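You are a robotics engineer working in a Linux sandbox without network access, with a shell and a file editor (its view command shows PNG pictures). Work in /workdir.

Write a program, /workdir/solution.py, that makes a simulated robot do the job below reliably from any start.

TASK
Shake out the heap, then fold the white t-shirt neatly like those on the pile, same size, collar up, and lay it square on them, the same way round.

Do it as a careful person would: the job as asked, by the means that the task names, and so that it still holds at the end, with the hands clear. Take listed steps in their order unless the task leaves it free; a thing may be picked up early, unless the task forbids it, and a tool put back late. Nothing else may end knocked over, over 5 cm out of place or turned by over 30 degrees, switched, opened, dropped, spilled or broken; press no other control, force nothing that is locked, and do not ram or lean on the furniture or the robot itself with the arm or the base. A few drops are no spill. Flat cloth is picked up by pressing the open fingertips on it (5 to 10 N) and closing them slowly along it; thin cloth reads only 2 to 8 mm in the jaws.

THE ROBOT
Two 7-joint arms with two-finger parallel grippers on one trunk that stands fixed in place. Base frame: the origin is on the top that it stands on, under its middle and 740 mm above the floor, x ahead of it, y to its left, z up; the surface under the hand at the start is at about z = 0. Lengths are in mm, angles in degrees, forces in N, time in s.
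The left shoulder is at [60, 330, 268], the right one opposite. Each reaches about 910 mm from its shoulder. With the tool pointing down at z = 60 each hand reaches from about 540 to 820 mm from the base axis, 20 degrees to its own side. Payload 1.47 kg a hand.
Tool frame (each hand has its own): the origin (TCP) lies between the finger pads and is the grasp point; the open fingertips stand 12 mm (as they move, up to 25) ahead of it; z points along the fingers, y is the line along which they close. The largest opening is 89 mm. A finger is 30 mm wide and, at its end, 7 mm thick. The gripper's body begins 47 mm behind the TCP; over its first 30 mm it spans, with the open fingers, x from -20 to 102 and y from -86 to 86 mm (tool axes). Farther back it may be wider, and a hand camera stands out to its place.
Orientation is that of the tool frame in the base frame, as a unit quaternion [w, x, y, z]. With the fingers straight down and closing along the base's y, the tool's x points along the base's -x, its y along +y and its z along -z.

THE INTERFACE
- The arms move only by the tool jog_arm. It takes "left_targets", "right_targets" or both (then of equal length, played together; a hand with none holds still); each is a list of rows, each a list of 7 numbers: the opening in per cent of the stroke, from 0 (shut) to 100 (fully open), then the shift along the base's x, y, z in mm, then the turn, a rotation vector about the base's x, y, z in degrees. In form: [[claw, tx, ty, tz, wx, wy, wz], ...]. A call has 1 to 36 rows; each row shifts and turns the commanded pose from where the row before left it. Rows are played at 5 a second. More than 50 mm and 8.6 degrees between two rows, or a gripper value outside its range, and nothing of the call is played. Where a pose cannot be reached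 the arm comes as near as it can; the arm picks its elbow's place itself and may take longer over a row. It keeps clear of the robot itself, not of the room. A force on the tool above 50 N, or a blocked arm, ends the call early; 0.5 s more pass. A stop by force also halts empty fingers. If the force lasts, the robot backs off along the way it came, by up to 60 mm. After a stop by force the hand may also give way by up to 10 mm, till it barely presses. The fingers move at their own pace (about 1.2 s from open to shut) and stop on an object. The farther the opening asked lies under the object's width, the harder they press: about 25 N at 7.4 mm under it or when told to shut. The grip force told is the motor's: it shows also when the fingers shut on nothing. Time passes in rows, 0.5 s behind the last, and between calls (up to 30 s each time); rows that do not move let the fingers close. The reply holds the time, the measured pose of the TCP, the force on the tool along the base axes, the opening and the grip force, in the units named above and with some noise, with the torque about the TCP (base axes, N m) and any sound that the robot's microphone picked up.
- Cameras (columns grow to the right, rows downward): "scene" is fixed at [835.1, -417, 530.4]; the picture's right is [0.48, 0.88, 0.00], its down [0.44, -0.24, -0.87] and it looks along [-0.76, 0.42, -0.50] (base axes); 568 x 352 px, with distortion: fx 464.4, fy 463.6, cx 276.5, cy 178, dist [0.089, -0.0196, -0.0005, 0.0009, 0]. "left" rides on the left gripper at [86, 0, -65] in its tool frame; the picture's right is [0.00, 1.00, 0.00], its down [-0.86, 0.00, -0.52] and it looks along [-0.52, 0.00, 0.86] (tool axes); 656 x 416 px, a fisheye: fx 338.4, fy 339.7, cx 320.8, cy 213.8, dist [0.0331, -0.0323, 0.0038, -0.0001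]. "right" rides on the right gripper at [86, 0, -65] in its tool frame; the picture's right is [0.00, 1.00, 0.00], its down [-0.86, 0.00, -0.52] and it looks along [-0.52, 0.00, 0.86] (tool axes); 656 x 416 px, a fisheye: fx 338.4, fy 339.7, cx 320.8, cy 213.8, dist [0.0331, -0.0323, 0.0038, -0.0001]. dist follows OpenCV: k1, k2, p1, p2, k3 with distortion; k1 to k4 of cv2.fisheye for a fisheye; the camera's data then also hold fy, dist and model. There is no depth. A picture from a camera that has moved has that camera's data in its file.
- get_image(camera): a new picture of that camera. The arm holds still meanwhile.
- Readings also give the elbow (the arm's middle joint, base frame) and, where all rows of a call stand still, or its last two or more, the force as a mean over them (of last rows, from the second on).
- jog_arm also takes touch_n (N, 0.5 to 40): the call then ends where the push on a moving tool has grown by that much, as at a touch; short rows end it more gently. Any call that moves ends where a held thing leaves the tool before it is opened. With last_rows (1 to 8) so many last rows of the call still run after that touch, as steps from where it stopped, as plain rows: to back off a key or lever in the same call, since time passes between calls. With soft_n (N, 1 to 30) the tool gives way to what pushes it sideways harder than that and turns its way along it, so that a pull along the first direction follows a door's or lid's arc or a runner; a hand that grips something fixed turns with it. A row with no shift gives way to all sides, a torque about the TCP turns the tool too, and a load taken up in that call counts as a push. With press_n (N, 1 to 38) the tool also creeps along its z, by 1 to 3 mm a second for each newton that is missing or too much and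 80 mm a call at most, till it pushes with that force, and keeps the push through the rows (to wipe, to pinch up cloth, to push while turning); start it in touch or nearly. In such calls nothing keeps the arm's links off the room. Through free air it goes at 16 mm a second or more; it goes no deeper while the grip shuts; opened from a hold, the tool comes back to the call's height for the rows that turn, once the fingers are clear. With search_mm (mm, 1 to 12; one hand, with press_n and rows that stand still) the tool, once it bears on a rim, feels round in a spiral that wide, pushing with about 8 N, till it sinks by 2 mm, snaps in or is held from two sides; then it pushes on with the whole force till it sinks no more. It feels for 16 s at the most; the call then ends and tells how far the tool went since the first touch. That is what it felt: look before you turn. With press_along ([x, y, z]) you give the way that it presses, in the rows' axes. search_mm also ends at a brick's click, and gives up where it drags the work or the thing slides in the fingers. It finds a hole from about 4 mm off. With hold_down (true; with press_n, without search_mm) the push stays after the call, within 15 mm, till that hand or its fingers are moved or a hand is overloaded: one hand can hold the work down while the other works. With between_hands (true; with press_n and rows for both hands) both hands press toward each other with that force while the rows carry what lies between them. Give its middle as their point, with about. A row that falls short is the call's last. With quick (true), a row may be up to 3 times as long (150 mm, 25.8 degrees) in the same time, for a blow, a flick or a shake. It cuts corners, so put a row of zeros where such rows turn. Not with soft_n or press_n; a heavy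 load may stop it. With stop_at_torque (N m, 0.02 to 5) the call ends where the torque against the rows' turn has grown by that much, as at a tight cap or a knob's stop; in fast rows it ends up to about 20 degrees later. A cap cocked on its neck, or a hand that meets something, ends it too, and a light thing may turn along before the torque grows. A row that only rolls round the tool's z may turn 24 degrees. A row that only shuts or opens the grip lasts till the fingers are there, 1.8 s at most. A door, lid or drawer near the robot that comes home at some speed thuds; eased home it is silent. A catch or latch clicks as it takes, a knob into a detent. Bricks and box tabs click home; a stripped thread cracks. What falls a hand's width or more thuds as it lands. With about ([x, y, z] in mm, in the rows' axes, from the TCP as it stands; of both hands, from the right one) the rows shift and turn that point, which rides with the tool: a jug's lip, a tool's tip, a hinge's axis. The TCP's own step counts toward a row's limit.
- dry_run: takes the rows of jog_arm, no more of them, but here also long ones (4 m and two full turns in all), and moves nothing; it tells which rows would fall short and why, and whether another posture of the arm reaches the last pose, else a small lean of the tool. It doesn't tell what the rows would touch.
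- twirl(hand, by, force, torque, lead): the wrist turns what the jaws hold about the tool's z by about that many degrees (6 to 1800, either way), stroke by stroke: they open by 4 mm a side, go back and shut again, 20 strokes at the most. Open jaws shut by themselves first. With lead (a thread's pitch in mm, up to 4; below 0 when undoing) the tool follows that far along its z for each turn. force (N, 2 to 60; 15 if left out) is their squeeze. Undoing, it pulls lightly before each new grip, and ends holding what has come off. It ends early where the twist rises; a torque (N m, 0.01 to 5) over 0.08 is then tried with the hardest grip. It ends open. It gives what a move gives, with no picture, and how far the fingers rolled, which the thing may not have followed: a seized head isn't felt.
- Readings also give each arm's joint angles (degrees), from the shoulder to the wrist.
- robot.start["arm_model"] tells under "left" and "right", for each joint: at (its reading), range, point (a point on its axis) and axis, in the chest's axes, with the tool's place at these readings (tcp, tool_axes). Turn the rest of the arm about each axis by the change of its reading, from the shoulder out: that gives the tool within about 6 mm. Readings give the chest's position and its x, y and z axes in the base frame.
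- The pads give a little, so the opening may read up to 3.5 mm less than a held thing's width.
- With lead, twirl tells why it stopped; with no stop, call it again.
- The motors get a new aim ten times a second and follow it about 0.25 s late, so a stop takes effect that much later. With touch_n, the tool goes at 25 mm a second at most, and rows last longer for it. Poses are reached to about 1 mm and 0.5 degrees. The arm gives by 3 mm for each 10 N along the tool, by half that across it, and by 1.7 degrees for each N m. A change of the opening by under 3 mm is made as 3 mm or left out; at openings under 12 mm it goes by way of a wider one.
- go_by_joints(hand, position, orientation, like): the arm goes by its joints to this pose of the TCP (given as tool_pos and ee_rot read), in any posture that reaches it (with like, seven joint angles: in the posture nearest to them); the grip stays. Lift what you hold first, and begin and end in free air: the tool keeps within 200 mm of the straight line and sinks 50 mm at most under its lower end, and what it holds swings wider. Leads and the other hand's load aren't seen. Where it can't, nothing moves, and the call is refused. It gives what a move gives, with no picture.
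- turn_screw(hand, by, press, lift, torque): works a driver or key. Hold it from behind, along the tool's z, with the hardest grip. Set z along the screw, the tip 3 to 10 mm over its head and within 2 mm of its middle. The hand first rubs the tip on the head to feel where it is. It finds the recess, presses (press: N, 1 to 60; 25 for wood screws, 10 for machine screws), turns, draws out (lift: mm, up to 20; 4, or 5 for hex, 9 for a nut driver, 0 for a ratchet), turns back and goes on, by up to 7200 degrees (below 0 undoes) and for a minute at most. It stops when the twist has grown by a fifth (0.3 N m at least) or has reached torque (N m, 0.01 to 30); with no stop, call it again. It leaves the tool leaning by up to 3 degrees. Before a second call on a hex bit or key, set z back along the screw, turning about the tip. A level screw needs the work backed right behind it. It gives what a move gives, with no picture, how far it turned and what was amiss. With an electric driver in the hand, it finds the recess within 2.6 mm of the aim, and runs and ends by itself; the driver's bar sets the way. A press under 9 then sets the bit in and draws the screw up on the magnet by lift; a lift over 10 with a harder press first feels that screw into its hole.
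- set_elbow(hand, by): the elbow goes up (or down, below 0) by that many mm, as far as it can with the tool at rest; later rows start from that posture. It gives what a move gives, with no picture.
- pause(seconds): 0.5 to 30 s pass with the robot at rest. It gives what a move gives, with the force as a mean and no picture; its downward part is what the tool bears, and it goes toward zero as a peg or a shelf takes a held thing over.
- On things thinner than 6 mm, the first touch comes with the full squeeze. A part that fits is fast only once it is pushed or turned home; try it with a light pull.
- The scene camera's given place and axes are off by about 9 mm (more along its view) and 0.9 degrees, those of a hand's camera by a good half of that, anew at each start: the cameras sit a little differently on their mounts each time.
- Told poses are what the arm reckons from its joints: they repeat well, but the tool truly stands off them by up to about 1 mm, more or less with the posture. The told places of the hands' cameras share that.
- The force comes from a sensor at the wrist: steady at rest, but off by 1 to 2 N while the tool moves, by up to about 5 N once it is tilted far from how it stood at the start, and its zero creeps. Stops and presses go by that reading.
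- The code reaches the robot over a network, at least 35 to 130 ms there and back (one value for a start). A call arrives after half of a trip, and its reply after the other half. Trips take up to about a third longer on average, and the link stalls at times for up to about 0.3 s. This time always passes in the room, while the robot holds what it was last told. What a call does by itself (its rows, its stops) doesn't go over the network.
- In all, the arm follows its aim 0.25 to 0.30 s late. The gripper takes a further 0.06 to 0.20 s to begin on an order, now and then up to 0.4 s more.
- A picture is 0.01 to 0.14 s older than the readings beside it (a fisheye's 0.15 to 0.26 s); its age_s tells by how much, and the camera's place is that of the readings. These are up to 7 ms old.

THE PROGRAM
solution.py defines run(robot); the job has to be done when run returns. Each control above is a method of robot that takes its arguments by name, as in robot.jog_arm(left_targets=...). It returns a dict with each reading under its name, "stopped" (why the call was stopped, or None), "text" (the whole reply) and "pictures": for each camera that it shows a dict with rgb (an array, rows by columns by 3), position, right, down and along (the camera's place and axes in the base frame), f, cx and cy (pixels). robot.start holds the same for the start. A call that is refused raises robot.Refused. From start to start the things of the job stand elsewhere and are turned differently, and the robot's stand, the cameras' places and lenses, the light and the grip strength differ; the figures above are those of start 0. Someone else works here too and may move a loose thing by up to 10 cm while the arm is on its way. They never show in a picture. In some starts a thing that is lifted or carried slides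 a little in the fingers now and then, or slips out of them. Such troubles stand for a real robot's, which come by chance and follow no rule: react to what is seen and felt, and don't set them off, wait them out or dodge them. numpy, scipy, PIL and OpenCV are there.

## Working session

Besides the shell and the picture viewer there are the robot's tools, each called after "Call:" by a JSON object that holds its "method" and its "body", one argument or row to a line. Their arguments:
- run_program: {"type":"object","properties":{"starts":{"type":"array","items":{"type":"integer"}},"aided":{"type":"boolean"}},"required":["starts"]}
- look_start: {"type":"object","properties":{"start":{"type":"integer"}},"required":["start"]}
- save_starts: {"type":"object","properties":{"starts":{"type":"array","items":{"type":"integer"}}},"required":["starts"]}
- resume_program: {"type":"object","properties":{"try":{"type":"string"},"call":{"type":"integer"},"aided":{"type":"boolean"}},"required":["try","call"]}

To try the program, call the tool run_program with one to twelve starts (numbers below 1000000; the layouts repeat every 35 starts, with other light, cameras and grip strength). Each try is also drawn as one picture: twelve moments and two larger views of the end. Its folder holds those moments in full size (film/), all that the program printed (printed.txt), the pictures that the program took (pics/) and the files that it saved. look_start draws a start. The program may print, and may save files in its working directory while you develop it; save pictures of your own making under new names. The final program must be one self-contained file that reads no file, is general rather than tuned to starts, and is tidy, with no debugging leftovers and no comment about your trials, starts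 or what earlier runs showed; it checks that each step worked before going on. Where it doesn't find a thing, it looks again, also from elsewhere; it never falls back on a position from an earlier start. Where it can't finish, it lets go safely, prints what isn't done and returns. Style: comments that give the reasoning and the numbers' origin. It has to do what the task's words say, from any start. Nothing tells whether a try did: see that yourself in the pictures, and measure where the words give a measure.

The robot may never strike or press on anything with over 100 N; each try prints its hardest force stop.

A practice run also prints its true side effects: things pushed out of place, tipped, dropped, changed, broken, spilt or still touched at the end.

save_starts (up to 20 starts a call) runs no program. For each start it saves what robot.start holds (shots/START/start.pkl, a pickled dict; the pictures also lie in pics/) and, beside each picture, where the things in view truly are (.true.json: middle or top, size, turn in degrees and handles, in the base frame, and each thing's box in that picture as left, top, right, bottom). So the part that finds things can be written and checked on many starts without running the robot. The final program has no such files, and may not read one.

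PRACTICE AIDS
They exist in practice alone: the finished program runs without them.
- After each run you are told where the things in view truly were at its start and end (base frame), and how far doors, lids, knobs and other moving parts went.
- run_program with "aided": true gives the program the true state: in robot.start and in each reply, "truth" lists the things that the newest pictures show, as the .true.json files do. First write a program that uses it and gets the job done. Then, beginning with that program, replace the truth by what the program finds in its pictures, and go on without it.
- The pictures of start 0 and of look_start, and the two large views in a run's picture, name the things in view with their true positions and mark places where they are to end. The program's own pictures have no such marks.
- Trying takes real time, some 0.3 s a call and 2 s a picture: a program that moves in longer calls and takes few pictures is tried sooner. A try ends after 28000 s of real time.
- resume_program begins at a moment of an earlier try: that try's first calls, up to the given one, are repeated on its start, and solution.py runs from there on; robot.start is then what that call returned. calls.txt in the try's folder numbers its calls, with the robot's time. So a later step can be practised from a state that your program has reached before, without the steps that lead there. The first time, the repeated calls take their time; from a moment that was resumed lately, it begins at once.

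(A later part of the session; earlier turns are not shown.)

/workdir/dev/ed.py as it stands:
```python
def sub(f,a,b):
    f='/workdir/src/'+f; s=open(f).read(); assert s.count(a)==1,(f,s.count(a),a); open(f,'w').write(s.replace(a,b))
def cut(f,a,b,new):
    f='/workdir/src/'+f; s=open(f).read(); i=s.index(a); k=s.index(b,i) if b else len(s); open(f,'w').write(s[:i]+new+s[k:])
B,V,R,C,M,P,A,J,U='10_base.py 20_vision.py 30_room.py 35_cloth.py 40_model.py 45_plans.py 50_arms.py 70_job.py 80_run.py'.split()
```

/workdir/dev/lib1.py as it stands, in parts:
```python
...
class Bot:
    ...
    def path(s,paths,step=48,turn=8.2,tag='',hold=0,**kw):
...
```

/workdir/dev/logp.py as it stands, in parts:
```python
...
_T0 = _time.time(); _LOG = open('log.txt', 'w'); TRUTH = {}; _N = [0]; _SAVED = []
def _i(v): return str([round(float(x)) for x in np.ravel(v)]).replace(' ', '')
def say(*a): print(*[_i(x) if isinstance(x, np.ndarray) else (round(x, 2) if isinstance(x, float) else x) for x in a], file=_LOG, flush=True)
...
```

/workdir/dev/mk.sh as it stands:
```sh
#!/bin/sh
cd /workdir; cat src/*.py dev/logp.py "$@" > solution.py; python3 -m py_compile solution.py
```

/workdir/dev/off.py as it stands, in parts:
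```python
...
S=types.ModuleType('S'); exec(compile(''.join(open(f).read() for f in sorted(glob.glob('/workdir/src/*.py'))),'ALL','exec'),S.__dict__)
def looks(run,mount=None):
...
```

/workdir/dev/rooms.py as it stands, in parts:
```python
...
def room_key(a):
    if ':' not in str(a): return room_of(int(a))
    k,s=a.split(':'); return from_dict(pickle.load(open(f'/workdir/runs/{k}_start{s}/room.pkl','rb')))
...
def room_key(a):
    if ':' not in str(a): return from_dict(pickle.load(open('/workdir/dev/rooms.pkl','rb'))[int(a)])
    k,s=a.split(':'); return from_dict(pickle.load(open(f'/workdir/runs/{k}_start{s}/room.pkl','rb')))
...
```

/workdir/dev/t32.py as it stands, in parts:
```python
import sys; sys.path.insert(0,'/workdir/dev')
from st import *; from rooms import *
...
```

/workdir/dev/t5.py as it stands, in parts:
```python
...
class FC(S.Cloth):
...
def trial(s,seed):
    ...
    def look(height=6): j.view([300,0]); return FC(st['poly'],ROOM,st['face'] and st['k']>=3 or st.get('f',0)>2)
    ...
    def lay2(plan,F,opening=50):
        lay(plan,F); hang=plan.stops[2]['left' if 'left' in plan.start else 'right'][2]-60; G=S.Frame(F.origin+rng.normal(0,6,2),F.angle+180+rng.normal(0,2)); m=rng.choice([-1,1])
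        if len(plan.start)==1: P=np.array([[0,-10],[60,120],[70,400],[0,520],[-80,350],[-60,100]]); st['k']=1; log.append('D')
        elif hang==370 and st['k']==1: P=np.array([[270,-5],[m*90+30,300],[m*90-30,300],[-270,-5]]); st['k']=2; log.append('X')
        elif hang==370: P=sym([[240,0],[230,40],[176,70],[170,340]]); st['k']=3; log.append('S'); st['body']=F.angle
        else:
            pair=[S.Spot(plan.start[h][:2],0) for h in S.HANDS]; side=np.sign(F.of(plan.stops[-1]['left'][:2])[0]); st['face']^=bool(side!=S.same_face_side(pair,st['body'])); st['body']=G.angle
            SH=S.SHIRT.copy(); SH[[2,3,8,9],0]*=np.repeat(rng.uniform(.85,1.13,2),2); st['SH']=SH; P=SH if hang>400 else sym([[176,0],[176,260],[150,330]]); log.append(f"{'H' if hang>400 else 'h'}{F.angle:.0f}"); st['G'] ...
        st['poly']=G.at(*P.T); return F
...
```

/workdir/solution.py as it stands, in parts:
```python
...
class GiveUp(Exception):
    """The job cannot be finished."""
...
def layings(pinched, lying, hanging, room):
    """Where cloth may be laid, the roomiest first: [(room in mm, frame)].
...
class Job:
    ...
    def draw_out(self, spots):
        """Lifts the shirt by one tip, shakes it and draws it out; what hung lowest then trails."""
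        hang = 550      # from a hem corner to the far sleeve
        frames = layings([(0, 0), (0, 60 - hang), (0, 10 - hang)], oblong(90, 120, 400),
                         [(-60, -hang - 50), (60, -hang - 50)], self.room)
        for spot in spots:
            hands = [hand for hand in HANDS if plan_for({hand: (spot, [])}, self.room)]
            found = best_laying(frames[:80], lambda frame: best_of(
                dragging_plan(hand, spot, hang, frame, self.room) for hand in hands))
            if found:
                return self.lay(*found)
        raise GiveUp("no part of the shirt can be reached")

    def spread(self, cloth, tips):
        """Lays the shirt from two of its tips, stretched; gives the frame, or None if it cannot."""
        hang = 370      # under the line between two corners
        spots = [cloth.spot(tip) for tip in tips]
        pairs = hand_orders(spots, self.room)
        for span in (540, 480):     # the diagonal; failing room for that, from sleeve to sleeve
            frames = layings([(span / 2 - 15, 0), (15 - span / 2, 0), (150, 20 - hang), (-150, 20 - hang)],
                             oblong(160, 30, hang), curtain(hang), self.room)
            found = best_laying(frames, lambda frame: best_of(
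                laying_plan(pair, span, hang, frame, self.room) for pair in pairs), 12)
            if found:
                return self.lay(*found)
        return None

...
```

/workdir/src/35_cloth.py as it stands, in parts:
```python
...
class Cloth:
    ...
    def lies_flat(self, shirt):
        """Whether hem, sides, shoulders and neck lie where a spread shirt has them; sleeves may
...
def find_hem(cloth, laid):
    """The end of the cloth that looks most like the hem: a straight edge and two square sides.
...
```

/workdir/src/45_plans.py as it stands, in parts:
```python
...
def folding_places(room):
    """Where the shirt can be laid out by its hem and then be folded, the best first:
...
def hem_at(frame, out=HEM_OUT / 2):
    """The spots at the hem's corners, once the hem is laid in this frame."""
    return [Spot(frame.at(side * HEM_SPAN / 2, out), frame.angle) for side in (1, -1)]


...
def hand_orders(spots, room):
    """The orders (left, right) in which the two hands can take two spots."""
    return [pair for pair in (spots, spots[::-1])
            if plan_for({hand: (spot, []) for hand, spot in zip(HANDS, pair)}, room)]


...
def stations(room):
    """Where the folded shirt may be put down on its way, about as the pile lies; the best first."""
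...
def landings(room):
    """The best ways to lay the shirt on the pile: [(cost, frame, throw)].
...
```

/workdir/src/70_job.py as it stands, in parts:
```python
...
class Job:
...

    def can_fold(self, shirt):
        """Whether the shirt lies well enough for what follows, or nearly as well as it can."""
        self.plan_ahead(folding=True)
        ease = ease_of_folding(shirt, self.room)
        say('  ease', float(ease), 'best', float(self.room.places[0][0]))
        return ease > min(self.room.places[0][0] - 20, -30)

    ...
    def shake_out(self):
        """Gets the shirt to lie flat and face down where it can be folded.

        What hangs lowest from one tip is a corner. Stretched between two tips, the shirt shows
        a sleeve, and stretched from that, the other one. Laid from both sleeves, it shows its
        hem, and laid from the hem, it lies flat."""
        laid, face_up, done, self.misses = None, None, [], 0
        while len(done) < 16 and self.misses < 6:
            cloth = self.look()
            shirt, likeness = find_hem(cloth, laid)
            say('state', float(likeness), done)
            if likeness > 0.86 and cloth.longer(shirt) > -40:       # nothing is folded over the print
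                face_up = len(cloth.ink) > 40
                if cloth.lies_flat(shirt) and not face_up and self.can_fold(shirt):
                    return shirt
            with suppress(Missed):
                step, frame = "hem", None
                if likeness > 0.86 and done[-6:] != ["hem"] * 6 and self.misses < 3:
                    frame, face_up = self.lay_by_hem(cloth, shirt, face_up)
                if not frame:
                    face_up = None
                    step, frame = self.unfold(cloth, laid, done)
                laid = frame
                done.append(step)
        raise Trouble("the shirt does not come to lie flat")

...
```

View /workdir/out/a.png

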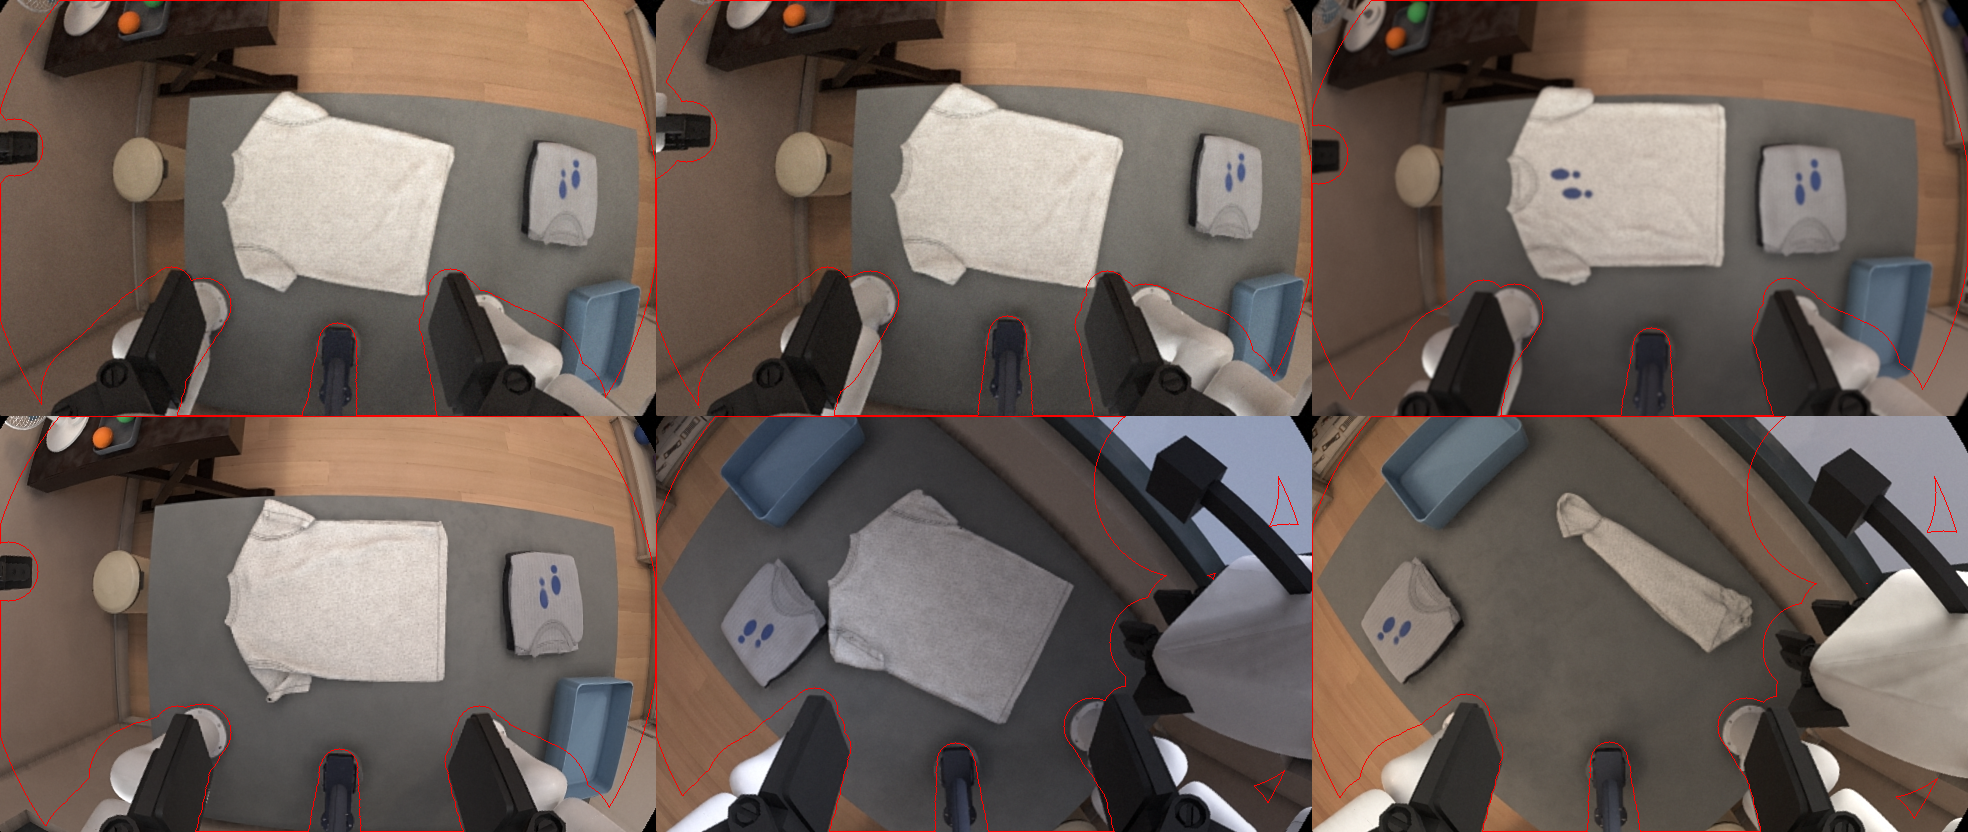

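```bash
cd /workdir; grep -B4 -A1 "out of reach" runs/065_start62/log.txt runs/065_start45/log.txt runs/064_*/log.txt | grep -v "File\|Trouble\|self\.\|raise" | cut -c1-260 | head -70
```

```text
runs/065_start62/log.txt-61 [1525] t=167 carry<lay L[167,227,199,217,-21,22] w4.1 F[3,-2,0] e128 R[526,-79,201,325,17,8] w3.7 F[-2,2,0] e0 
runs/065_start62/log.txt-62 [1564] t=168 go_by_joints<reset_elbows L[168,227,199,218,-21,21] w4.1 F[2,-2,0] e2 R[526,-79,201,325,17,8] w3.7 F[-2,2,0] e1 
runs/065_start62/log.txt-63 [1623] t=170 carry<lay L[61,100,31,218,1,0] w4.1 F[2,-1,1] e52 R[420,-206,35,325,6,2] w3.7 F[-2,2,0] e2 
runs/065_start62/log.txt-64 [1657] t=172 let_go<lay L[60,100,31,218,1,0] w30.9 F[0,0,0] e53 R[421,-206,34,325,6,2] w31.6 F[0,0,0] e2 
runs/065_start62/log.txt:65 [1683] t=173 let_go<lay L[33,67,47,218,0,-12] w30.9 F[0,0,0] e48 R[393,-239,87,325,6,2] w31.6 F[0,0,0] e13  left hand out of reach, approached as far as the arm can: row 3 (row 3: the arm 
runs/065_start62/log.txt-TROUBLE solution.py", line 1703, in lay
--
runs/065_start62/log.txt-    ~~~~~~~~^^^^^^^^^^^^^^^^^^^^
runs/065_start62/log.txt-
--
runs/065_start62/log.txt-73 [1719] t=190 go_by_joints<travel L[125,46,297,177,-10,-12] w88.7 F[0,0,0] e10 R[322,-147,519,215,4,3] w44.5 F[0,0,0] e1 
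runs/065_start62/log.txt-74 [1722] t=192 go_by_joints<travel L[38,69,129,176,-29,-16] w88.7 F[0,-1,-1] e16 R[322,-147,519,215,4,3] w44.5 F[0,0,0] e2 
runs/065_start62/log.txt-75 [1724] t=193 go_by_joints<travel L[38,69,129,176,-29,-16] w88.7 F[0,0,0] e16 R[370,-247,520,195,5,1] w44.5 F[0,0,0] e2 
runs/065_start62/log.txt-76 [1727] t=194 pinch<lay L[38,69,129,176,-29,-16] w43.9 F[0,0,0] e16 R[369,-247,519,195,5,1] w44.5 F[0,0,0] e1 
runs/065_start62/log.txt:77 [1729] t=196 pinch<lay L[38,70,68,175,-29,-3] w43.9 F[0,0,0] e1 R[369,-247,519,195,5,1] w44.5 F[0,0,0] e1  left hand out of reach, approached as far as the arm can: row 3 (row 3: the arm 
runs/065_start62/log.txt-TROUBLE f.lay(*found)
--
runs/065_start62/log.txt-    ~~~~~~~~^^^^^^^^^^^^^^^^^^^^
runs/065_start62/log.txt-
--
runs/065_start45/log.txt-66 [1517] t=161 carry<lay L[251,275,458,171,-6,1] w3.2 F[1,0,0] e96 R[566,219,459,351,29,31] w3.2 F[-1,0,-1] e21 
runs/065_start45/log.txt-67 [1552] t=163 go_by_joints<reset_elbows L[251,275,458,171,-6,2] w3.2 F[1,0,0] e85 R[566,219,460,351,29,31] w3.2 F[-2,0,-1] e22 
runs/065_start45/log.txt-68 [1643] t=167 carry<lay L[179,-137,32,170,0,0] w3.2 F[1,1,2] e35 R[494,-192,33,350,0,0] w3.2 F[-1,1,2] e13 
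runs/065_start45/log.txt-69 [1680] t=168 let_go<lay L[179,-137,31,170,0,0] w31.4 F[0,0,0] e35 R[494,-192,32,350,0,0] w31.4 F[0,0,0] e13 
runs/065_start45/log.txt:70 [1743] t=171 let_go<lay L[173,-169,34,170,0,0] w31.4 F[0,0,0] e38 R[489,-227,40,351,-40,-9] w31.4 F[1,1,6] e116  left hand out of reach, approached as far as the arm can: row 6 (row 6: the arm 
runs/065_start45/log.txt-TROUBLE solution.py", line 1703, in lay
--
runs/065_start45/log.txt-    ~~~~~~~~^^^^^^^^^^^^^^^^^^^^
runs/065_start45/log.txt-
--
runs/064_start66/log.txt-    ~~~~~~~~^^^^^^^^^^^^^^^^^^^^^^^^^^^^^^^^^^^^^^^^^^^^^^
```

```bash
cd /workdir; export OMP_NUM_THREADS=1 OPENBLAS_NUM_THREADS=1; cat > /tmp/e3.py <<'E'
import sys; sys.path.insert(0,'/workdir/dev')
from ed import *
sub(J,'''layings([(span / 2 - 15, 0), (15 - span / 2, 0), (150, 20 - hang)''','''layings([(span / 2 - 15, 20), (15 - span / 2, 20), (150, 20 - hang)''')
sub(J,'''layings([(0, 0), (0, 60 - hang)''','''layings([(0, 15), (0, 60 - hang)''')
E
python3 /tmp/e3.py
cat > dev/var.py <<'E'

PATIENCE=800
_look=Job.look
def _look2(self,*a):
    if self.arms.reading['time']>(1300 if a else 1100): raise GiveUp('dev cut')
    return _look(self,*a)
Job.look=_look2
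E
(timeout 550 python3 dev/t5.py 6:2 27:2 > /tmp/a.txt 2>&1 &) ; timeout 550 python3 dev/t5.py 30:2 28:2 2>&1; sleep 8; cat /tmp/a.txt
dev/mk.sh dev/var.py; cp -r src old/src_066; python3 -m pyflakes solution.py 2>&1 | head
```

```text
   tightJ go_by_joints<travel<hold_eye -9 ['-9 l:mast:wr@1/15'] [ 73. -10.  14. 150.   4.  28.  43.] [ 72.  -7.  -0.  64. -27. 107.  60.]
30 2 D X S H230 h270 H230 f-35 f-16 f0 R-24 C-24 C-3 OK | sim 338 cpu 84 seats 11 trips 62 worst -9
28 2 D X S S H20 f14 f-9 f0 R-4 C-7 OK | sim 291 cpu 106 seats 6 trips 56 worst -4
6 2 D X S H20 H240 f-2 f-13 f-1 R-15 C-23 C1 OK | sim 307 cpu 88 seats 8 trips 60 worst -6
python3.13: No module named pyflakes
```

```bash
cd /workdir; export OMP_NUM_THREADS=1 OPENBLAS_NUM_THREADS=1; sed -i 's/def _i(v): return str(\[round(float(x)) for x in np.ravel(v)\])/def _i(v): return str([round(float(x)) for x in np.nan_to_num(np.ravel(v), posinf=9999, neginf=-9999)])/' dev/logp.py; grep -n "def _i" dev/logp.py
cat > dev/t33.py <<'E'
import sys; sys.path.insert(0,'/workdir/dev')
from off import *; from rooms import *
S.say=lambda *a:0
L={l['n']:l for l in looks('/workdir/runs/065_start40')}; R=room_key('065:40')
for seq in ([112],[114,112],[114,114,114]):
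    j=S.Job.__new__(S.Job); j.room=R; it=iter(seq)
    j.view=lambda p:(print('view',p),L[next(it)]['shot'])[1]
    c=j.look(); sh,l=S.find_hem(c,None); print(len(c.hidden),l,c.lies_flat(sh))
E
python3 dev/t33.py; sleep 20; cat /tmp/a.txt; dev/mk.sh dev/var.py
```

```text
6:def _i(v): return str([round(float(x)) for x in np.nan_to_num(np.ravel(v), posinf=9999, neginf=-9999)]).replace(' ', '')
view [300, 0]
1 0.9573794002020604 True
view [300, 0]
view [240.         -78.75125229]
1 0.9573794002020604 True
view [300, 0]
view [240.         -78.75125229]
view [ 240.  -182.8]
60 0.9691325814889837 True
6 2 D X S H20 H240 f-2 f-13 f-1 R-15 C-23 C1 OK | sim 307 cpu 88 seats 8 trips 60 worst -6
27 2 D X S H230 H20 H20 H20 H20 H20 f14 f-8 f-3 R-6 C-12 OK | sim 404 cpu 115 seats 5 trips 77 worst -8
```

```bash
cd /workdir; export OMP_NUM_THREADS=1 OPENBLAS_NUM_THREADS=1; cat > /tmp/e3.py <<'E'
import sys; sys.path.insert(0,'/workdir/dev')
from ed import *
sub(J,'''    def can_fold(self, shirt):''','''    def can_fold(self, shirt, laid):''')
sub(J,'''        return ease > min(self.room.places[0][0] - 20, -30)''','''        if ease > min(self.room.places[0][0] - 20, -30):
            return True
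        # The place where it was laid has proved to forgive too little.
        self.room.places = sorted(((worth - 12 * (frame is laid), frame, sides) for worth, frame, sides in self.room.places),
                                  key=lambda place: -place[0])
        return False''')
sub(J,'self.can_fold(shirt):','self.can_fold(shirt, laid):')
E
python3 /tmp/e3.py; (timeout 550 python3 dev/t5.py 6:3 > /tmp/a.txt 2>&1 &) ; timeout 550 python3 dev/t5.py 27:2 2>&1; cat /tmp/a.txt; dev/mk.sh dev/var.py; rm -r old/src_066; cp -r src old/src_066
```

```text
27 2 D X S H230 H20 H20 H20 h270 H230 D X S D X S H270 Trouble('the shirt does not come to lie flat')@shake_out<attempt<trial | sim 482 cpu 214 seats 6 trips 80 worst -8
   tight pinch<lay<spread 0/7 -24 plan -24 ['-24 l:pile:fin-@0/2'] [[396, 306, 29, 174, 0, 0], [396, -178, 29, 337, 0, 0]] [[4, 0, 0, 156, 0, 23, -2], [24, 5, 0, 150, 0, 25, -133]]
6 3 D X S S S S H20 f3 f-9 f-8 R0 C-1 OK | sim 356 cpu 208 seats 10 trips 65 worst -24
```

```bash
cd /workdir; export OMP_NUM_THREADS=1 OPENBLAS_NUM_THREADS=1; (timeout 550 python3 dev/t5.py -v 27:2 2>&1 | grep -v "pinch\|span\|tips" | cut -c1-160 > /tmp/a.txt &); cat > dev/t34.py <<'E'
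import sys,time; sys.path.insert(0,'/workdir/dev')
from rooms import *
S.say=lambda *a:0
for key in sys.argv[1:]:
    R=room_key(key); t=time.time(); R.stations=S.stations(R); R.landings=S.landings(R); R.places=S.folding_places(R); print(key,'cpu',round(time.time()-t))
    for w,f,s in R.places[:12]: print('  ',round(w),f.origin.astype(int).tolist(),int(f.angle),s,'again',len(S.hand_orders(S.hem_at(f,39),R)))
E
python3 dev/t34.py 27 30 6 28; sleep 30; cat /tmp/a.txt
```

```text
27 cpu 69
   -24 [256, -132] 230 [-1] again 2
   -25 [560, 140] 20 [1] again 1
   -26 [336, -148] 270 [-1] again 2
   -27 [256, -148] 240 [-1] again 2
   -29 [224, -164] 230 [-1] again 2
   -29 [304, -164] 270 [-1] again 2
   -31 [288, -132] 240 [-1] again 2
   -31 [192, 28] 200 [-1] again 2
   -33 [176, -4] 200 [-1] again 2
   -38 [208, -116] 220 [-1] again 2
   -38 [528, 140] 20 [1] again 2
   -41 [288, -164] 260 [-1] again 2
30 cpu 42
   -21 [240, -148] 230 [-1] again 2
   -24 [240, -148] 240 [-1] again 2
   -26 [224, -180] 230 [-1] again 2
   -26 [272, -148] 240 [-1] again 2
   -32 [176, -4] 200 [-1] again 2
   -40 [208, -132] 220 [-1] again 2
   -44 [560, 156] 20 [1] again 1
   -47 [560, 124] 20 [1] again 1
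   -48 [416, 140] 60 [-1] again 2
   -48 [352, 220] 80 [-1] again 2
   -53 [256, -196] 260 [-1] again 2
   -59 [288, -164] 260 [-1] again 2
6 cpu 31
   -13 [576, 156] 20 [1] again 1
   -21 [240, -180] 240 [-1] again 2
   -25 [224, -164] 230 [-1] again 2
   -38 [256, -148] 230 [-1] again 2
   -40 [560, 124] 20 [1] again 1
   -45 [272, -164] 240 [-1] again 2
   -56 [256, -164] 260 [-1] again 2
   -69 [416, 140] 60 [-1] again 0
28 cpu 40
   -11 [576, 156] 20 [1] again 2
   -22 [240, -148] 230 [-1] again 2
   -25 [224, -180] 230 [-1] again 2
   -30 [160, -20] 200 [-1] again 1
   -32 [256, -164] 240 [-1] again 2
   -38 [208, -132] 220 [-1] again 2
   -39 [560, 124] 20 [1] again 1
   -44 [256, -164] 260 [-1] again 2
   -53 [256, -196] 260 [-1] again 2
   -97 [352, 220] 80 [-1] again 2
state 0.39641368563638857 []
lay to [448. 268.] 70.0
state 0.5531717249477521 ['draw']
lay to [448. -36.] 340.0
state 0.6448182480400124 ['draw', 'spread']
lay to [224. -20.] 220.0
state 0.994881222505029 ['draw', 'spread', 'spread']
hem [479.53404227 201.58599084] 221.74164790970835 face_up None ink 0 11 19
  by hem_laying True turns True
lay to [ 256. -132.] 230.0
state 0.9989328378350668 ['draw', 'spread', 'spread', 'hem']
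   flat? 1.5911244577560053 2.0533474476509737 0.6391692848620778 [1.95701056 1.35277269]
hem [ 257.24874249 -130.26694144] 47.83696796602099 face_up True ink 300 11 19
  by hem_laying True turns True
lay to [560. 140.] 20.0
state 0.9988403437009497 ['draw', 'spread', 'spread', 'hem', 'hem']
   flat? 1.3411353341509837 2.231214732665725 0.28913550062162585 [1.40401536 2.05332628]
  ease -inf best -24.183959629481148
hem [550.83772953 130.63273996] 197.25090340493642 face_up False ink 0 11 19
  by hem_laying True turns False
lay to [560. 140.] 20.0
state 0.9992598089810694 ['draw', 'spread', 'spread', 'hem', 'hem', 'hem']
   flat? 1.3287523977450304 1.537288009764822 0.9484036982352677 [0.47545168 1.02042938]
  ease -inf best -24.183959629481148
hem [565.00751131 141.36259118] 200.50660999840707 face_up False ink 0 10 19
  by hem_laying True turns False
lay to [528. 140.] 20.0
state 0.9989136592291934 ['draw', 'spread', 'spread', 'hem', 'hem', 'hem', 'hem']
   flat? 1.1401428692946642 1.6969571706198714 1.5128231528506149 [ 0.69477185 -0.47533708]
  ease -inf best -24.183959629481148
hem [522.1406717  136.95686819] 200.25544692342345 face_up False ink 0 9 19
  by hem_shifting True turns True
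lay to [336.  12.] 270.0
state 0.9985449001586477 ['draw', 'spread', 'spread', 'hem', 'hem', 'hem', 'hem', 'hem']
hem [331.34958682  17.        ] 89.23171187492724 face_up True ink 300 9 19
  by hem_laying True turns True
lay to [ 256. -132.] 230.0
state 0.9988348194122864 ['draw', 'spread', 'spread', 'hem', 'hem', 'hem', 'hem', 'hem', 'hem']
   flat? 1.2529389651762464 1.540107226621415 1.1650794739161938 [-0.0019913   0.38573236]
  ease -47.476641641088804 best -24.183959629481148
lay to [448. 268.] 70.0
state 0.352842174920851 ['draw', 'spread', 'spread', 'hem', 'hem', 'hem', 'hem', 'hem', 'hem', 'draw']
lay to [448. -36.] 340.0
state 0.6793829426841883 ['draw', 'spread', 'spread', 'hem', 'hem', 'hem', 'hem', 'hem', 'hem', 'draw', 'spread']
lay to [224. -20.] 220.0
state 0.9955106948848954 ['draw', 'spread', 'spread', 'hem', 'hem', 'hem', 'hem', 'hem', 'hem', 'draw', 'spread', 'spread']
hem [478.89566761 204.31286939] 221.22907329463783 face_up None ink 0 9 19
lay to [448. 268.] 70.0
state 0.5492039715529591 ['draw', 'spread', 'spread', 'hem', 'hem', 'hem', 'hem', 'hem', 'hem', 'draw', 'spread', 'spread', 'draw']
lay to [448. -36.] 340.0
state 0.6466640514222847 ['draw', 'spread', 'spread', 'hem', 'hem', 'hem', 'hem', 'hem', 'hem', 'draw', 'spread', 'spread', 'draw', 'spread']
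lay to [224. -20.] 220.0
state 0.9955830995830854 ['draw', 'spread', 'spread', 'hem', 'hem', 'hem', 'hem', 'hem', 'hem', 'draw', 'spread', 'spread', 'draw', 'spread', 'spread']
hem [481.65377504 201.31519252] 219.86295841396034 face_up None ink 0 9 19
  by hem_laying True turns True
lay to [ 336. -148.] 270.0
27 2 D X S H230 H20 H20 H20 h270 H230 D X S D X S H270 Trouble('the shirt does not come to lie flat')@shake_out<attempt<trial | sim 482 cpu 203 seats 6 trips 80
```

```bash
cd /workdir; export OMP_NUM_THREADS=1 OPENBLAS_NUM_THREADS=1; cat > /tmp/e3.py <<'E'
import sys; sys.path.insert(0,'/workdir/dev')
from ed import *
sub(J,'''    def can_fold(self, shirt, laid):
        """Whether the shirt lies well enough for what follows, or nearly as well as it can."""''','''    def can_fold(self, shirt, laid, layings_made):
        """Whether the shirt lies well enough for what follows, or nearly as well as it can.
        From the third laying on, less and less is asked for."""''')
sub(J,'''        if ease > min(self.room.places[0][0] - 20, -30):''','''        if ease > min(self.room.places[0][0] - 20, -30) - 8 * max(layings_made - 2, 0):''')
sub(J,'self.can_fold(shirt, laid):','self.can_fold(shirt, laid, done.count("hem")):')
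E
python3 /tmp/e3.py; sed -i 's/G=S.Frame(F.origin+rng.normal(0,6,2),/G=S.Frame(F.at(0,22*(hang>400 and len(plan.start)==2))+rng.normal(0,6,2),/' dev/t5.py; (timeout 550 python3 dev/t5.py 28:1 > /tmp/a.txt 2>&1 &) ; timeout 550 python3 dev/t5.py 27:2 2>&1; cat /tmp/a.txt; dev/mk.sh dev/var.py; rm -r old/src_066; cp -r src old/src_066
```

```text
27 2 D X S H230 H20 f5 f-10 f-11 R-6 C-12 OK | sim 288 cpu 110 seats 6 trips 52 worst -8
28 1 D X S S H20 f8 f-6 f-2 R-3 C-8 OK | sim 290 cpu 107 seats 7 trips 53 worst -4
```

Call:
{"method": "run_program", "body": {
  "starts": [113,117,123,125,129,131,134,137,135,132],
  "aided": false
}}

```text
start 113: the program ran to its end; ended at 191 s after 75 calls; force stops 0; side effects: none; picture: runs/066_start113/film.png
truly, at the start (base frame, mm): white t-shirt middle [386.0, -70.0, 36.0], its own corners (two of the hem, then the upper outer ends) [[399.0, -139.0, 2.0], [369.0, -94.0, 2.0], [384.0, 38.0, 1.0], [463.0, -97.0, 11.0]], the middle of its top edge [393.0, -32.0, 40.0], 16% lying open; folded grey t-shirt middle [423.0, -436.0, 31.0], turned 100.0 degrees; folded black t-shirt middle [421.0, -435.0, 10.0], turned 97.0 degrees
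truly, at the end (base frame, mm): white t-shirt middle [250.0, 185.0, 7.0], its own corners (two of the hem, then the upper outer ends) [[443.0, -16.0, 2.0], [446.0, 321.0, 10.0], [159.0, 418.0, 3.0], [145.0, -60.0, 5.0]], the middle of its top edge [277.0, 189.0, 15.0], 62% lying open
Starting over: no clear way for the arms
Not done: the shirt is not folded on the pile (the white shirt is not to be seen).

start 117: the program ran to its end; ended at 874 s after 377 calls; force stops 0; side effects: none; picture: runs/066_start117/film.png
truly, at the start (base frame, mm): white t-shirt middle [386.0, -20.0, 36.0], its own corners (two of the hem, then the upper outer ends) [[399.0, -89.0, 2.0], [369.0, -44.0, 2.0], [384.0, 88.0, 1.0], [463.0, -47.0, 11.0]], the middle of its top edge [393.0, 18.0, 40.0], 16% lying open; folded grey t-shirt middle [424.0, -369.0, 31.0], turned 90.0 degrees; folded black t-shirt middle [426.0, -360.0, 10.0], turned 88.0 degrees
truly, at the end (base frame, mm): white t-shirt middle [439.0, -369.0, 55.0], its own corners (two of the hem, then the upper outer ends) [[314.0, -404.0, 53.0], [306.0, -320.0, 52.0], [442.0, -326.0, 51.0], [423.0, -416.0, 53.0]], the middle of its top edge [329.0, -360.0, 59.0], 25% lying open; folded grey t-shirt middle [424.0, -369.0, 31.0], turned 90.0 degrees
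Starting over: its width is off, something sticks out, it does not lie square on the pile
The shirt lies folded on the pile.

start 123: the program ran to its end; ended at 420 s after 180 calls; force stops 0; side effects: none; picture: runs/066_start123/film.png
truly, at the start (base frame, mm): white t-shirt middle [315.0, -50.0, 37.0], its own corners (two of the hem, then the upper outer ends) [[301.0, 19.0, 2.0], [331.0, -26.0, 2.0], [316.0, -158.0, 1.0], [237.0, -23.0, 11.0]], the middle of its top edge [307.0, -89.0, 40.0], 16% lying open; folded grey t-shirt middle [367.0, -487.0, 31.0], turned 74.0 degrees; folded black t-shirt middle [371.0, -478.0, 10.0], turned 71.0 degrees
truly, at the end (base frame, mm): white t-shirt middle [373.0, -497.0, 55.0], its own corners (two of the hem, then the upper outer ends) [[264.0, -532.0, 52.0], [286.0, -402.0, 54.0], [352.0, -521.0, 68.0], [384.0, -472.0, 47.0]], the middle of its top edge [258.0, -450.0, 47.0], 28% lying open; folded grey t-shirt middle [367.0, -487.0, 31.0], turned 74.0 degrees
The shirt lies folded on the pile.

start 125: the program ran to its end; ended at 1018 s after 462 calls; force stops 0; side effects: none; picture: runs/066_start125/film.png
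truly, at the start (base frame, mm): white t-shirt middle [386.0, -20.0, 36.0], its own corners (two of the hem, then the upper outer ends) [[399.0, -89.0, 2.0], [369.0, -44.0, 2.0], [384.0, 88.0, 1.0], [463.0, -47.0, 11.0]], the middle of its top edge [393.0, 18.0, 40.0], 16% lying open; folded grey t-shirt middle [435.0, -452.0, 31.0], turned 88.0 degrees; folded black t-shirt middle [438.0, -442.0, 10.0], turned 86.0 degrees
truly, at the end (base frame, mm): white t-shirt middle [424.0, -450.0, 55.0], its own corners (two of the hem, then the upper outer ends) [[294.0, -499.0, 40.0], [306.0, -385.0, 45.0], [415.0, -397.0, 55.0], [426.0, -474.0, 46.0]], the middle of its top edge [318.0, -440.0, 55.0], 26% lying open; folded grey t-shirt middle [435.0, -452.0, 31.0], turned 88.0 degrees
Starting over: its width is off
Starting over: the sides are not folded in evenly
The shirt lies folded on the pile.

start 129: the program ran to its end; ended at 497 s after 218 calls; force stops 0; side effects: none; picture: runs/066_start129/film.png
truly, at the start (base frame, mm): white t-shirt middle [436.0, -70.0, 36.0], its own corners (two of the hem, then the upper outer ends) [[449.0, -139.0, 2.0], [419.0, -94.0, 2.0], [434.0, 38.0, 1.0], [513.0, -97.0, 11.0]], the middle of its top edge [443.0, -32.0, 40.0], 16% lying open; folded grey t-shirt middle [481.0, -446.0, 31.0], turned 94.0 degrees; folded black t-shirt middle [479.0, -440.0, 10.0], turned 92.0 degrees
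truly, at the end (base frame, mm): white t-shirt middle [483.0, -442.0, 54.0], its own corners (two of the hem, then the upper outer ends) [[374.0, -485.0, 49.0], [359.0, -391.0, 54.0], [477.0, -456.0, 57.0], [479.0, -415.0, 47.0]], the middle of its top edge [357.0, -448.0, 50.0], 28% lying open; folded grey t-shirt middle [481.0, -446.0, 31.0], turned 94.0 degrees
The shirt lies folded on the pile.

start 131: the program ran to its end; ended at 639 s after 281 calls; force stops 0; side effects: none; picture: runs/066_start131/film.png
truly, at the start (base frame, mm): white t-shirt middle [365.0, 0.0, 37.0], its own corners (two of the hem, then the upper outer ends) [[351.0, 69.0, 2.0], [381.0, 24.0, 2.0], [366.0, -108.0, 1.0], [287.0, 27.0, 11.0]], the middle of its top edge [357.0, -39.0, 40.0], 16% lying open; folded grey t-shirt middle [442.0, -376.0, 31.0], turned 88.0 degrees; folded black t-shirt middle [444.0, -366.0, 10.0], turned 86.0 degrees
truly, at the end (base frame, mm): white t-shirt middle [438.0, -369.0, 55.0], its own corners (two of the hem, then the upper outer ends) [[311.0, -425.0, 52.0], [309.0, -307.0, 36.0], [454.0, -344.0, 46.0], [460.0, -362.0, 46.0]], the middle of its top edge [334.0, -377.0, 56.0], 27% lying open; folded grey t-shirt middle [442.0, -376.0, 31.0], turned 88.0 degrees
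The shirt lies folded on the pile.

start 134: the program ran to its end; ended at 590 s after 265 calls; force stops 0; side effects: none; picture: runs/066_start134/film.png
truly, at the start (base frame, mm): white t-shirt middle [368.0, -72.0, 37.0], its own corners (two of the hem, then the upper outer ends) [[448.0, -76.0, 1.0], [368.0, -95.0, 1.0], [350.0, 29.0, 1.0], [426.0, -143.0, 3.0]], the middle of its top edge [284.0, -12.0, 2.0], 16% lying open; folded grey t-shirt middle [438.0, -409.0, 31.0], turned 97.0 degrees; folded black t-shirt middle [435.0, -406.0, 10.0], turned 94.0 degrees
truly, at the end (base frame, mm): white t-shirt middle [443.0, -417.0, 54.0], its own corners (two of the hem, then the upper outer ends) [[331.0, -486.0, 49.0], [323.0, -376.0, 51.0], [396.0, -418.0, 55.0], [403.0, -474.0, 51.0]], the middle of its top edge [332.0, -412.0, 46.0], 26% lying open; folded grey t-shirt middle [438.0, -409.0, 31.0], turned 97.0 degrees
Starting over: the shirt slipped out of a hand
The shirt lies folded on the pile.

start 137: the program ran to its end; ended at 510 s after 221 calls; force stops 0; side effects: none; picture: runs/066_start137/film.png
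truly, at the start (base frame, mm): white t-shirt middle [336.0, -120.0, 36.0], its own corners (two of the hem, then the upper outer ends) [[349.0, -189.0, 2.0], [319.0, -144.0, 2.0], [334.0, -12.0, 1.0], [413.0, -147.0, 11.0]], the middle of its top edge [343.0, -82.0, 40.0], 16% lying open; folded grey t-shirt middle [337.0, -465.0, 31.0], turned 74.0 degrees; folded black t-shirt middle [341.0, -456.0, 10.0], turned 72.0 degrees
truly, at the end (base frame, mm): white t-shirt middle [358.0, -468.0, 56.0], its own corners (two of the hem, then the upper outer ends) [[230.0, -485.0, 47.0], [257.0, -390.0, 53.0], [394.0, -408.0, 56.0], [356.0, -522.0, 51.0]], the middle of its top edge [239.0, -437.0, 50.0], 26% lying open; folded grey t-shirt middle [337.0, -465.0, 31.0], turned 74.0 degrees
The shirt lies folded on the pile.

start 135: the program ran to its end; ended at 568 s after 234 calls; force stops 0; side effects: none; picture: runs/066_start135/film.png
truly, at the start (base frame, mm): white t-shirt middle [131.0, 151.0, 36.0], its own corners (two of the hem, then the upper outer ends) [[92.0, 93.0, 2.0], [103.0, 146.0, 2.0], [206.0, 229.0, 1.0], [167.0, 78.0, 11.0]], the middle of its top edge [164.0, 173.0, 40.0], 16% lying open; folded grey t-shirt middle [333.0, 437.0, 31.0], turned -135.0 degrees; folded black t-shirt middle [325.0, 432.0, 10.0], turned -138.0 degrees
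truly, at the end (base frame, mm): white t-shirt middle [333.0, 435.0, 55.0], its own corners (two of the hem, then the upper outer ends) [[462.0, 391.0, 49.0], [382.0, 317.0, 55.0], [341.0, 459.0, 47.0], [358.0, 501.0, 50.0]], the middle of its top edge [408.0, 335.0, 48.0], 27% lying open; folded grey t-shirt middle [333.0, 437.0, 31.0], turned -135.0 degrees
truly, parts that move: light switch rocker turns from -7 (shut) to 7 (open) degrees: 7 at the start, 7 to 7 on the way, 7 at the end
The shirt lies folded on the pile.

start 132: the program ran to its end; ended at 1084 s after 467 calls; force stops 0; side effects: none; picture: runs/066_start132/film.png
truly, at the start (base frame, mm): white t-shirt middle [131.0, 151.0, 36.0], its own corners (two of the hem, then the upper outer ends) [[92.0, 93.0, 2.0], [103.0, 146.0, 2.0], [206.0, 229.0, 1.0], [167.0, 78.0, 11.0]], the middle of its top edge [164.0, 173.0, 40.0], 16% lying open; folded grey t-shirt middle [329.0, 457.0, 31.0], turned -137.0 degrees; folded black t-shirt middle [320.0, 452.0, 10.0], turned -140.0 degrees
truly, at the end (base frame, mm): white t-shirt middle [313.0, 475.0, 54.0], its own corners (two of the hem, then the upper outer ends) [[422.0, 418.0, 48.0], [363.0, 335.0, 57.0], [306.0, 479.0, 63.0], [323.0, 459.0, 59.0]], the middle of its top edge [383.0, 396.0, 66.0], 27% lying open; folded grey t-shirt middle [329.0, 457.0, 31.0], turned -137.0 degrees
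truly, parts that move: light switch rocker turns from -7 (shut) to 7 (open) degrees: 7 at the start, 7 to 7 on the way, 7 at the end
Starting over: no clear way for the arms
Starting over: the front of the shirt is not on top
Not done well: something sticks out
```

```bash
cd /workdir; export OMP_NUM_THREADS=1 OPENBLAS_NUM_THREADS=1; ls runs/066_start113; tail -40 runs/066_start113/log.txt | cut -c1-240
```

```text
calls.txt
film
film.png
log.txt
looks.pkl
pics
printed.txt
room.pkl
solution.py
67 [888] t=134 go_by_joints<travel L[380,330,520,180,5,0] w30.8 F[0,0,0] e1 R[240,230,629,180,34,29] w88.8 F[0,0,0] e1 
68 t=134 pic right
69 [895] t=137 go_by_joints<travel L[380,330,520,180,5,0] w30.8 F[0,0,0] e1 R[320,115,629,180,15,26] w88.8 F[0,0,0] e1 
70 [902] t=141 go_by_joints<travel L[380,330,520,180,5,0] w30.8 F[0,0,0] e1 R[240,102,630,180,46,50] w88.8 F[0,0,0] e139 
71 t=141 pic right
state 0.95 ['draw', 'spread', 'spread']
hem [455,154] 177.54 face_up None ink 0 16 24
  by hem_laying True turns True
lay to [320,-180] 260.0
  pinch -3.54 ('l', [450, 302, 42, 88, 0, 0]) ('r', [445, 2, 42, 268, 0, 0])
72 [1008] t=172 back_off<travel L[380,330,521,180,5,0] w30.8 F[0,0,0] e1 R[286,75,670,180,46,50] w88.8 F[0,0,0] e148 
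73 [1010] t=173 back_off<travel L[380,330,521,180,5,0] w30.8 F[0,0,0] e1 R[309,62,690,180,46,50] w88.8 F[0,0,0] e159 
TROUBLE ~~~~~^^^^^^^^^^^^^^^^^^^^^^^
  File "solution.py", line 1827, in lay_by_hem
    return self.lay(plan, frame), None if face_up is None else face_up != turns
           ~~~~~~~~^^^^^^^^^^^^^
  File "solution.py", line 1736, in lay
    hands = self.pinch(plan)
  File "solution.py", line 1639, in pinch
    self.arms.travel(plan.over)
    ~~~~~~~~~~~~~~~~^^^^^^^^^^^
  File "solution.py", line 1480, in travel
    raise Trouble("no clear way for the arms")
<run_path>.Trouble: no clear way for the arms

74 [1022] t=179 set_down<_run_code L[380,330,520,180,5,0] w44.8 F[0,0,0] e1 R[309,62,690,180,46,50] w44.5 F[0,0,0] e159 
STOP Traceback (most recent call last):
  File "solution.py", line 2003, in run
    faults = job.attempt()
  File "solution.py", line 1987, in attempt
    shirt = self.shake_out()
  File "solution.py", line 1838, in shake_out
    cloth = self.look()
  File "solution.py", line 2063, in _look2
    return _look(self,*a)
  File "solution.py", line 1627, in look
    raise GiveUp("the white shirt is not to be seen")
<run_path>.GiveUp: the white shirt is not to be seen

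75 [1047] t=191 set_down<_run_code L[380,330,520,180,5,0] w44.8 F[0,0,0] e1 R[309,62,690,180,46,50] w44.5 F[0,0,0] e159 
```

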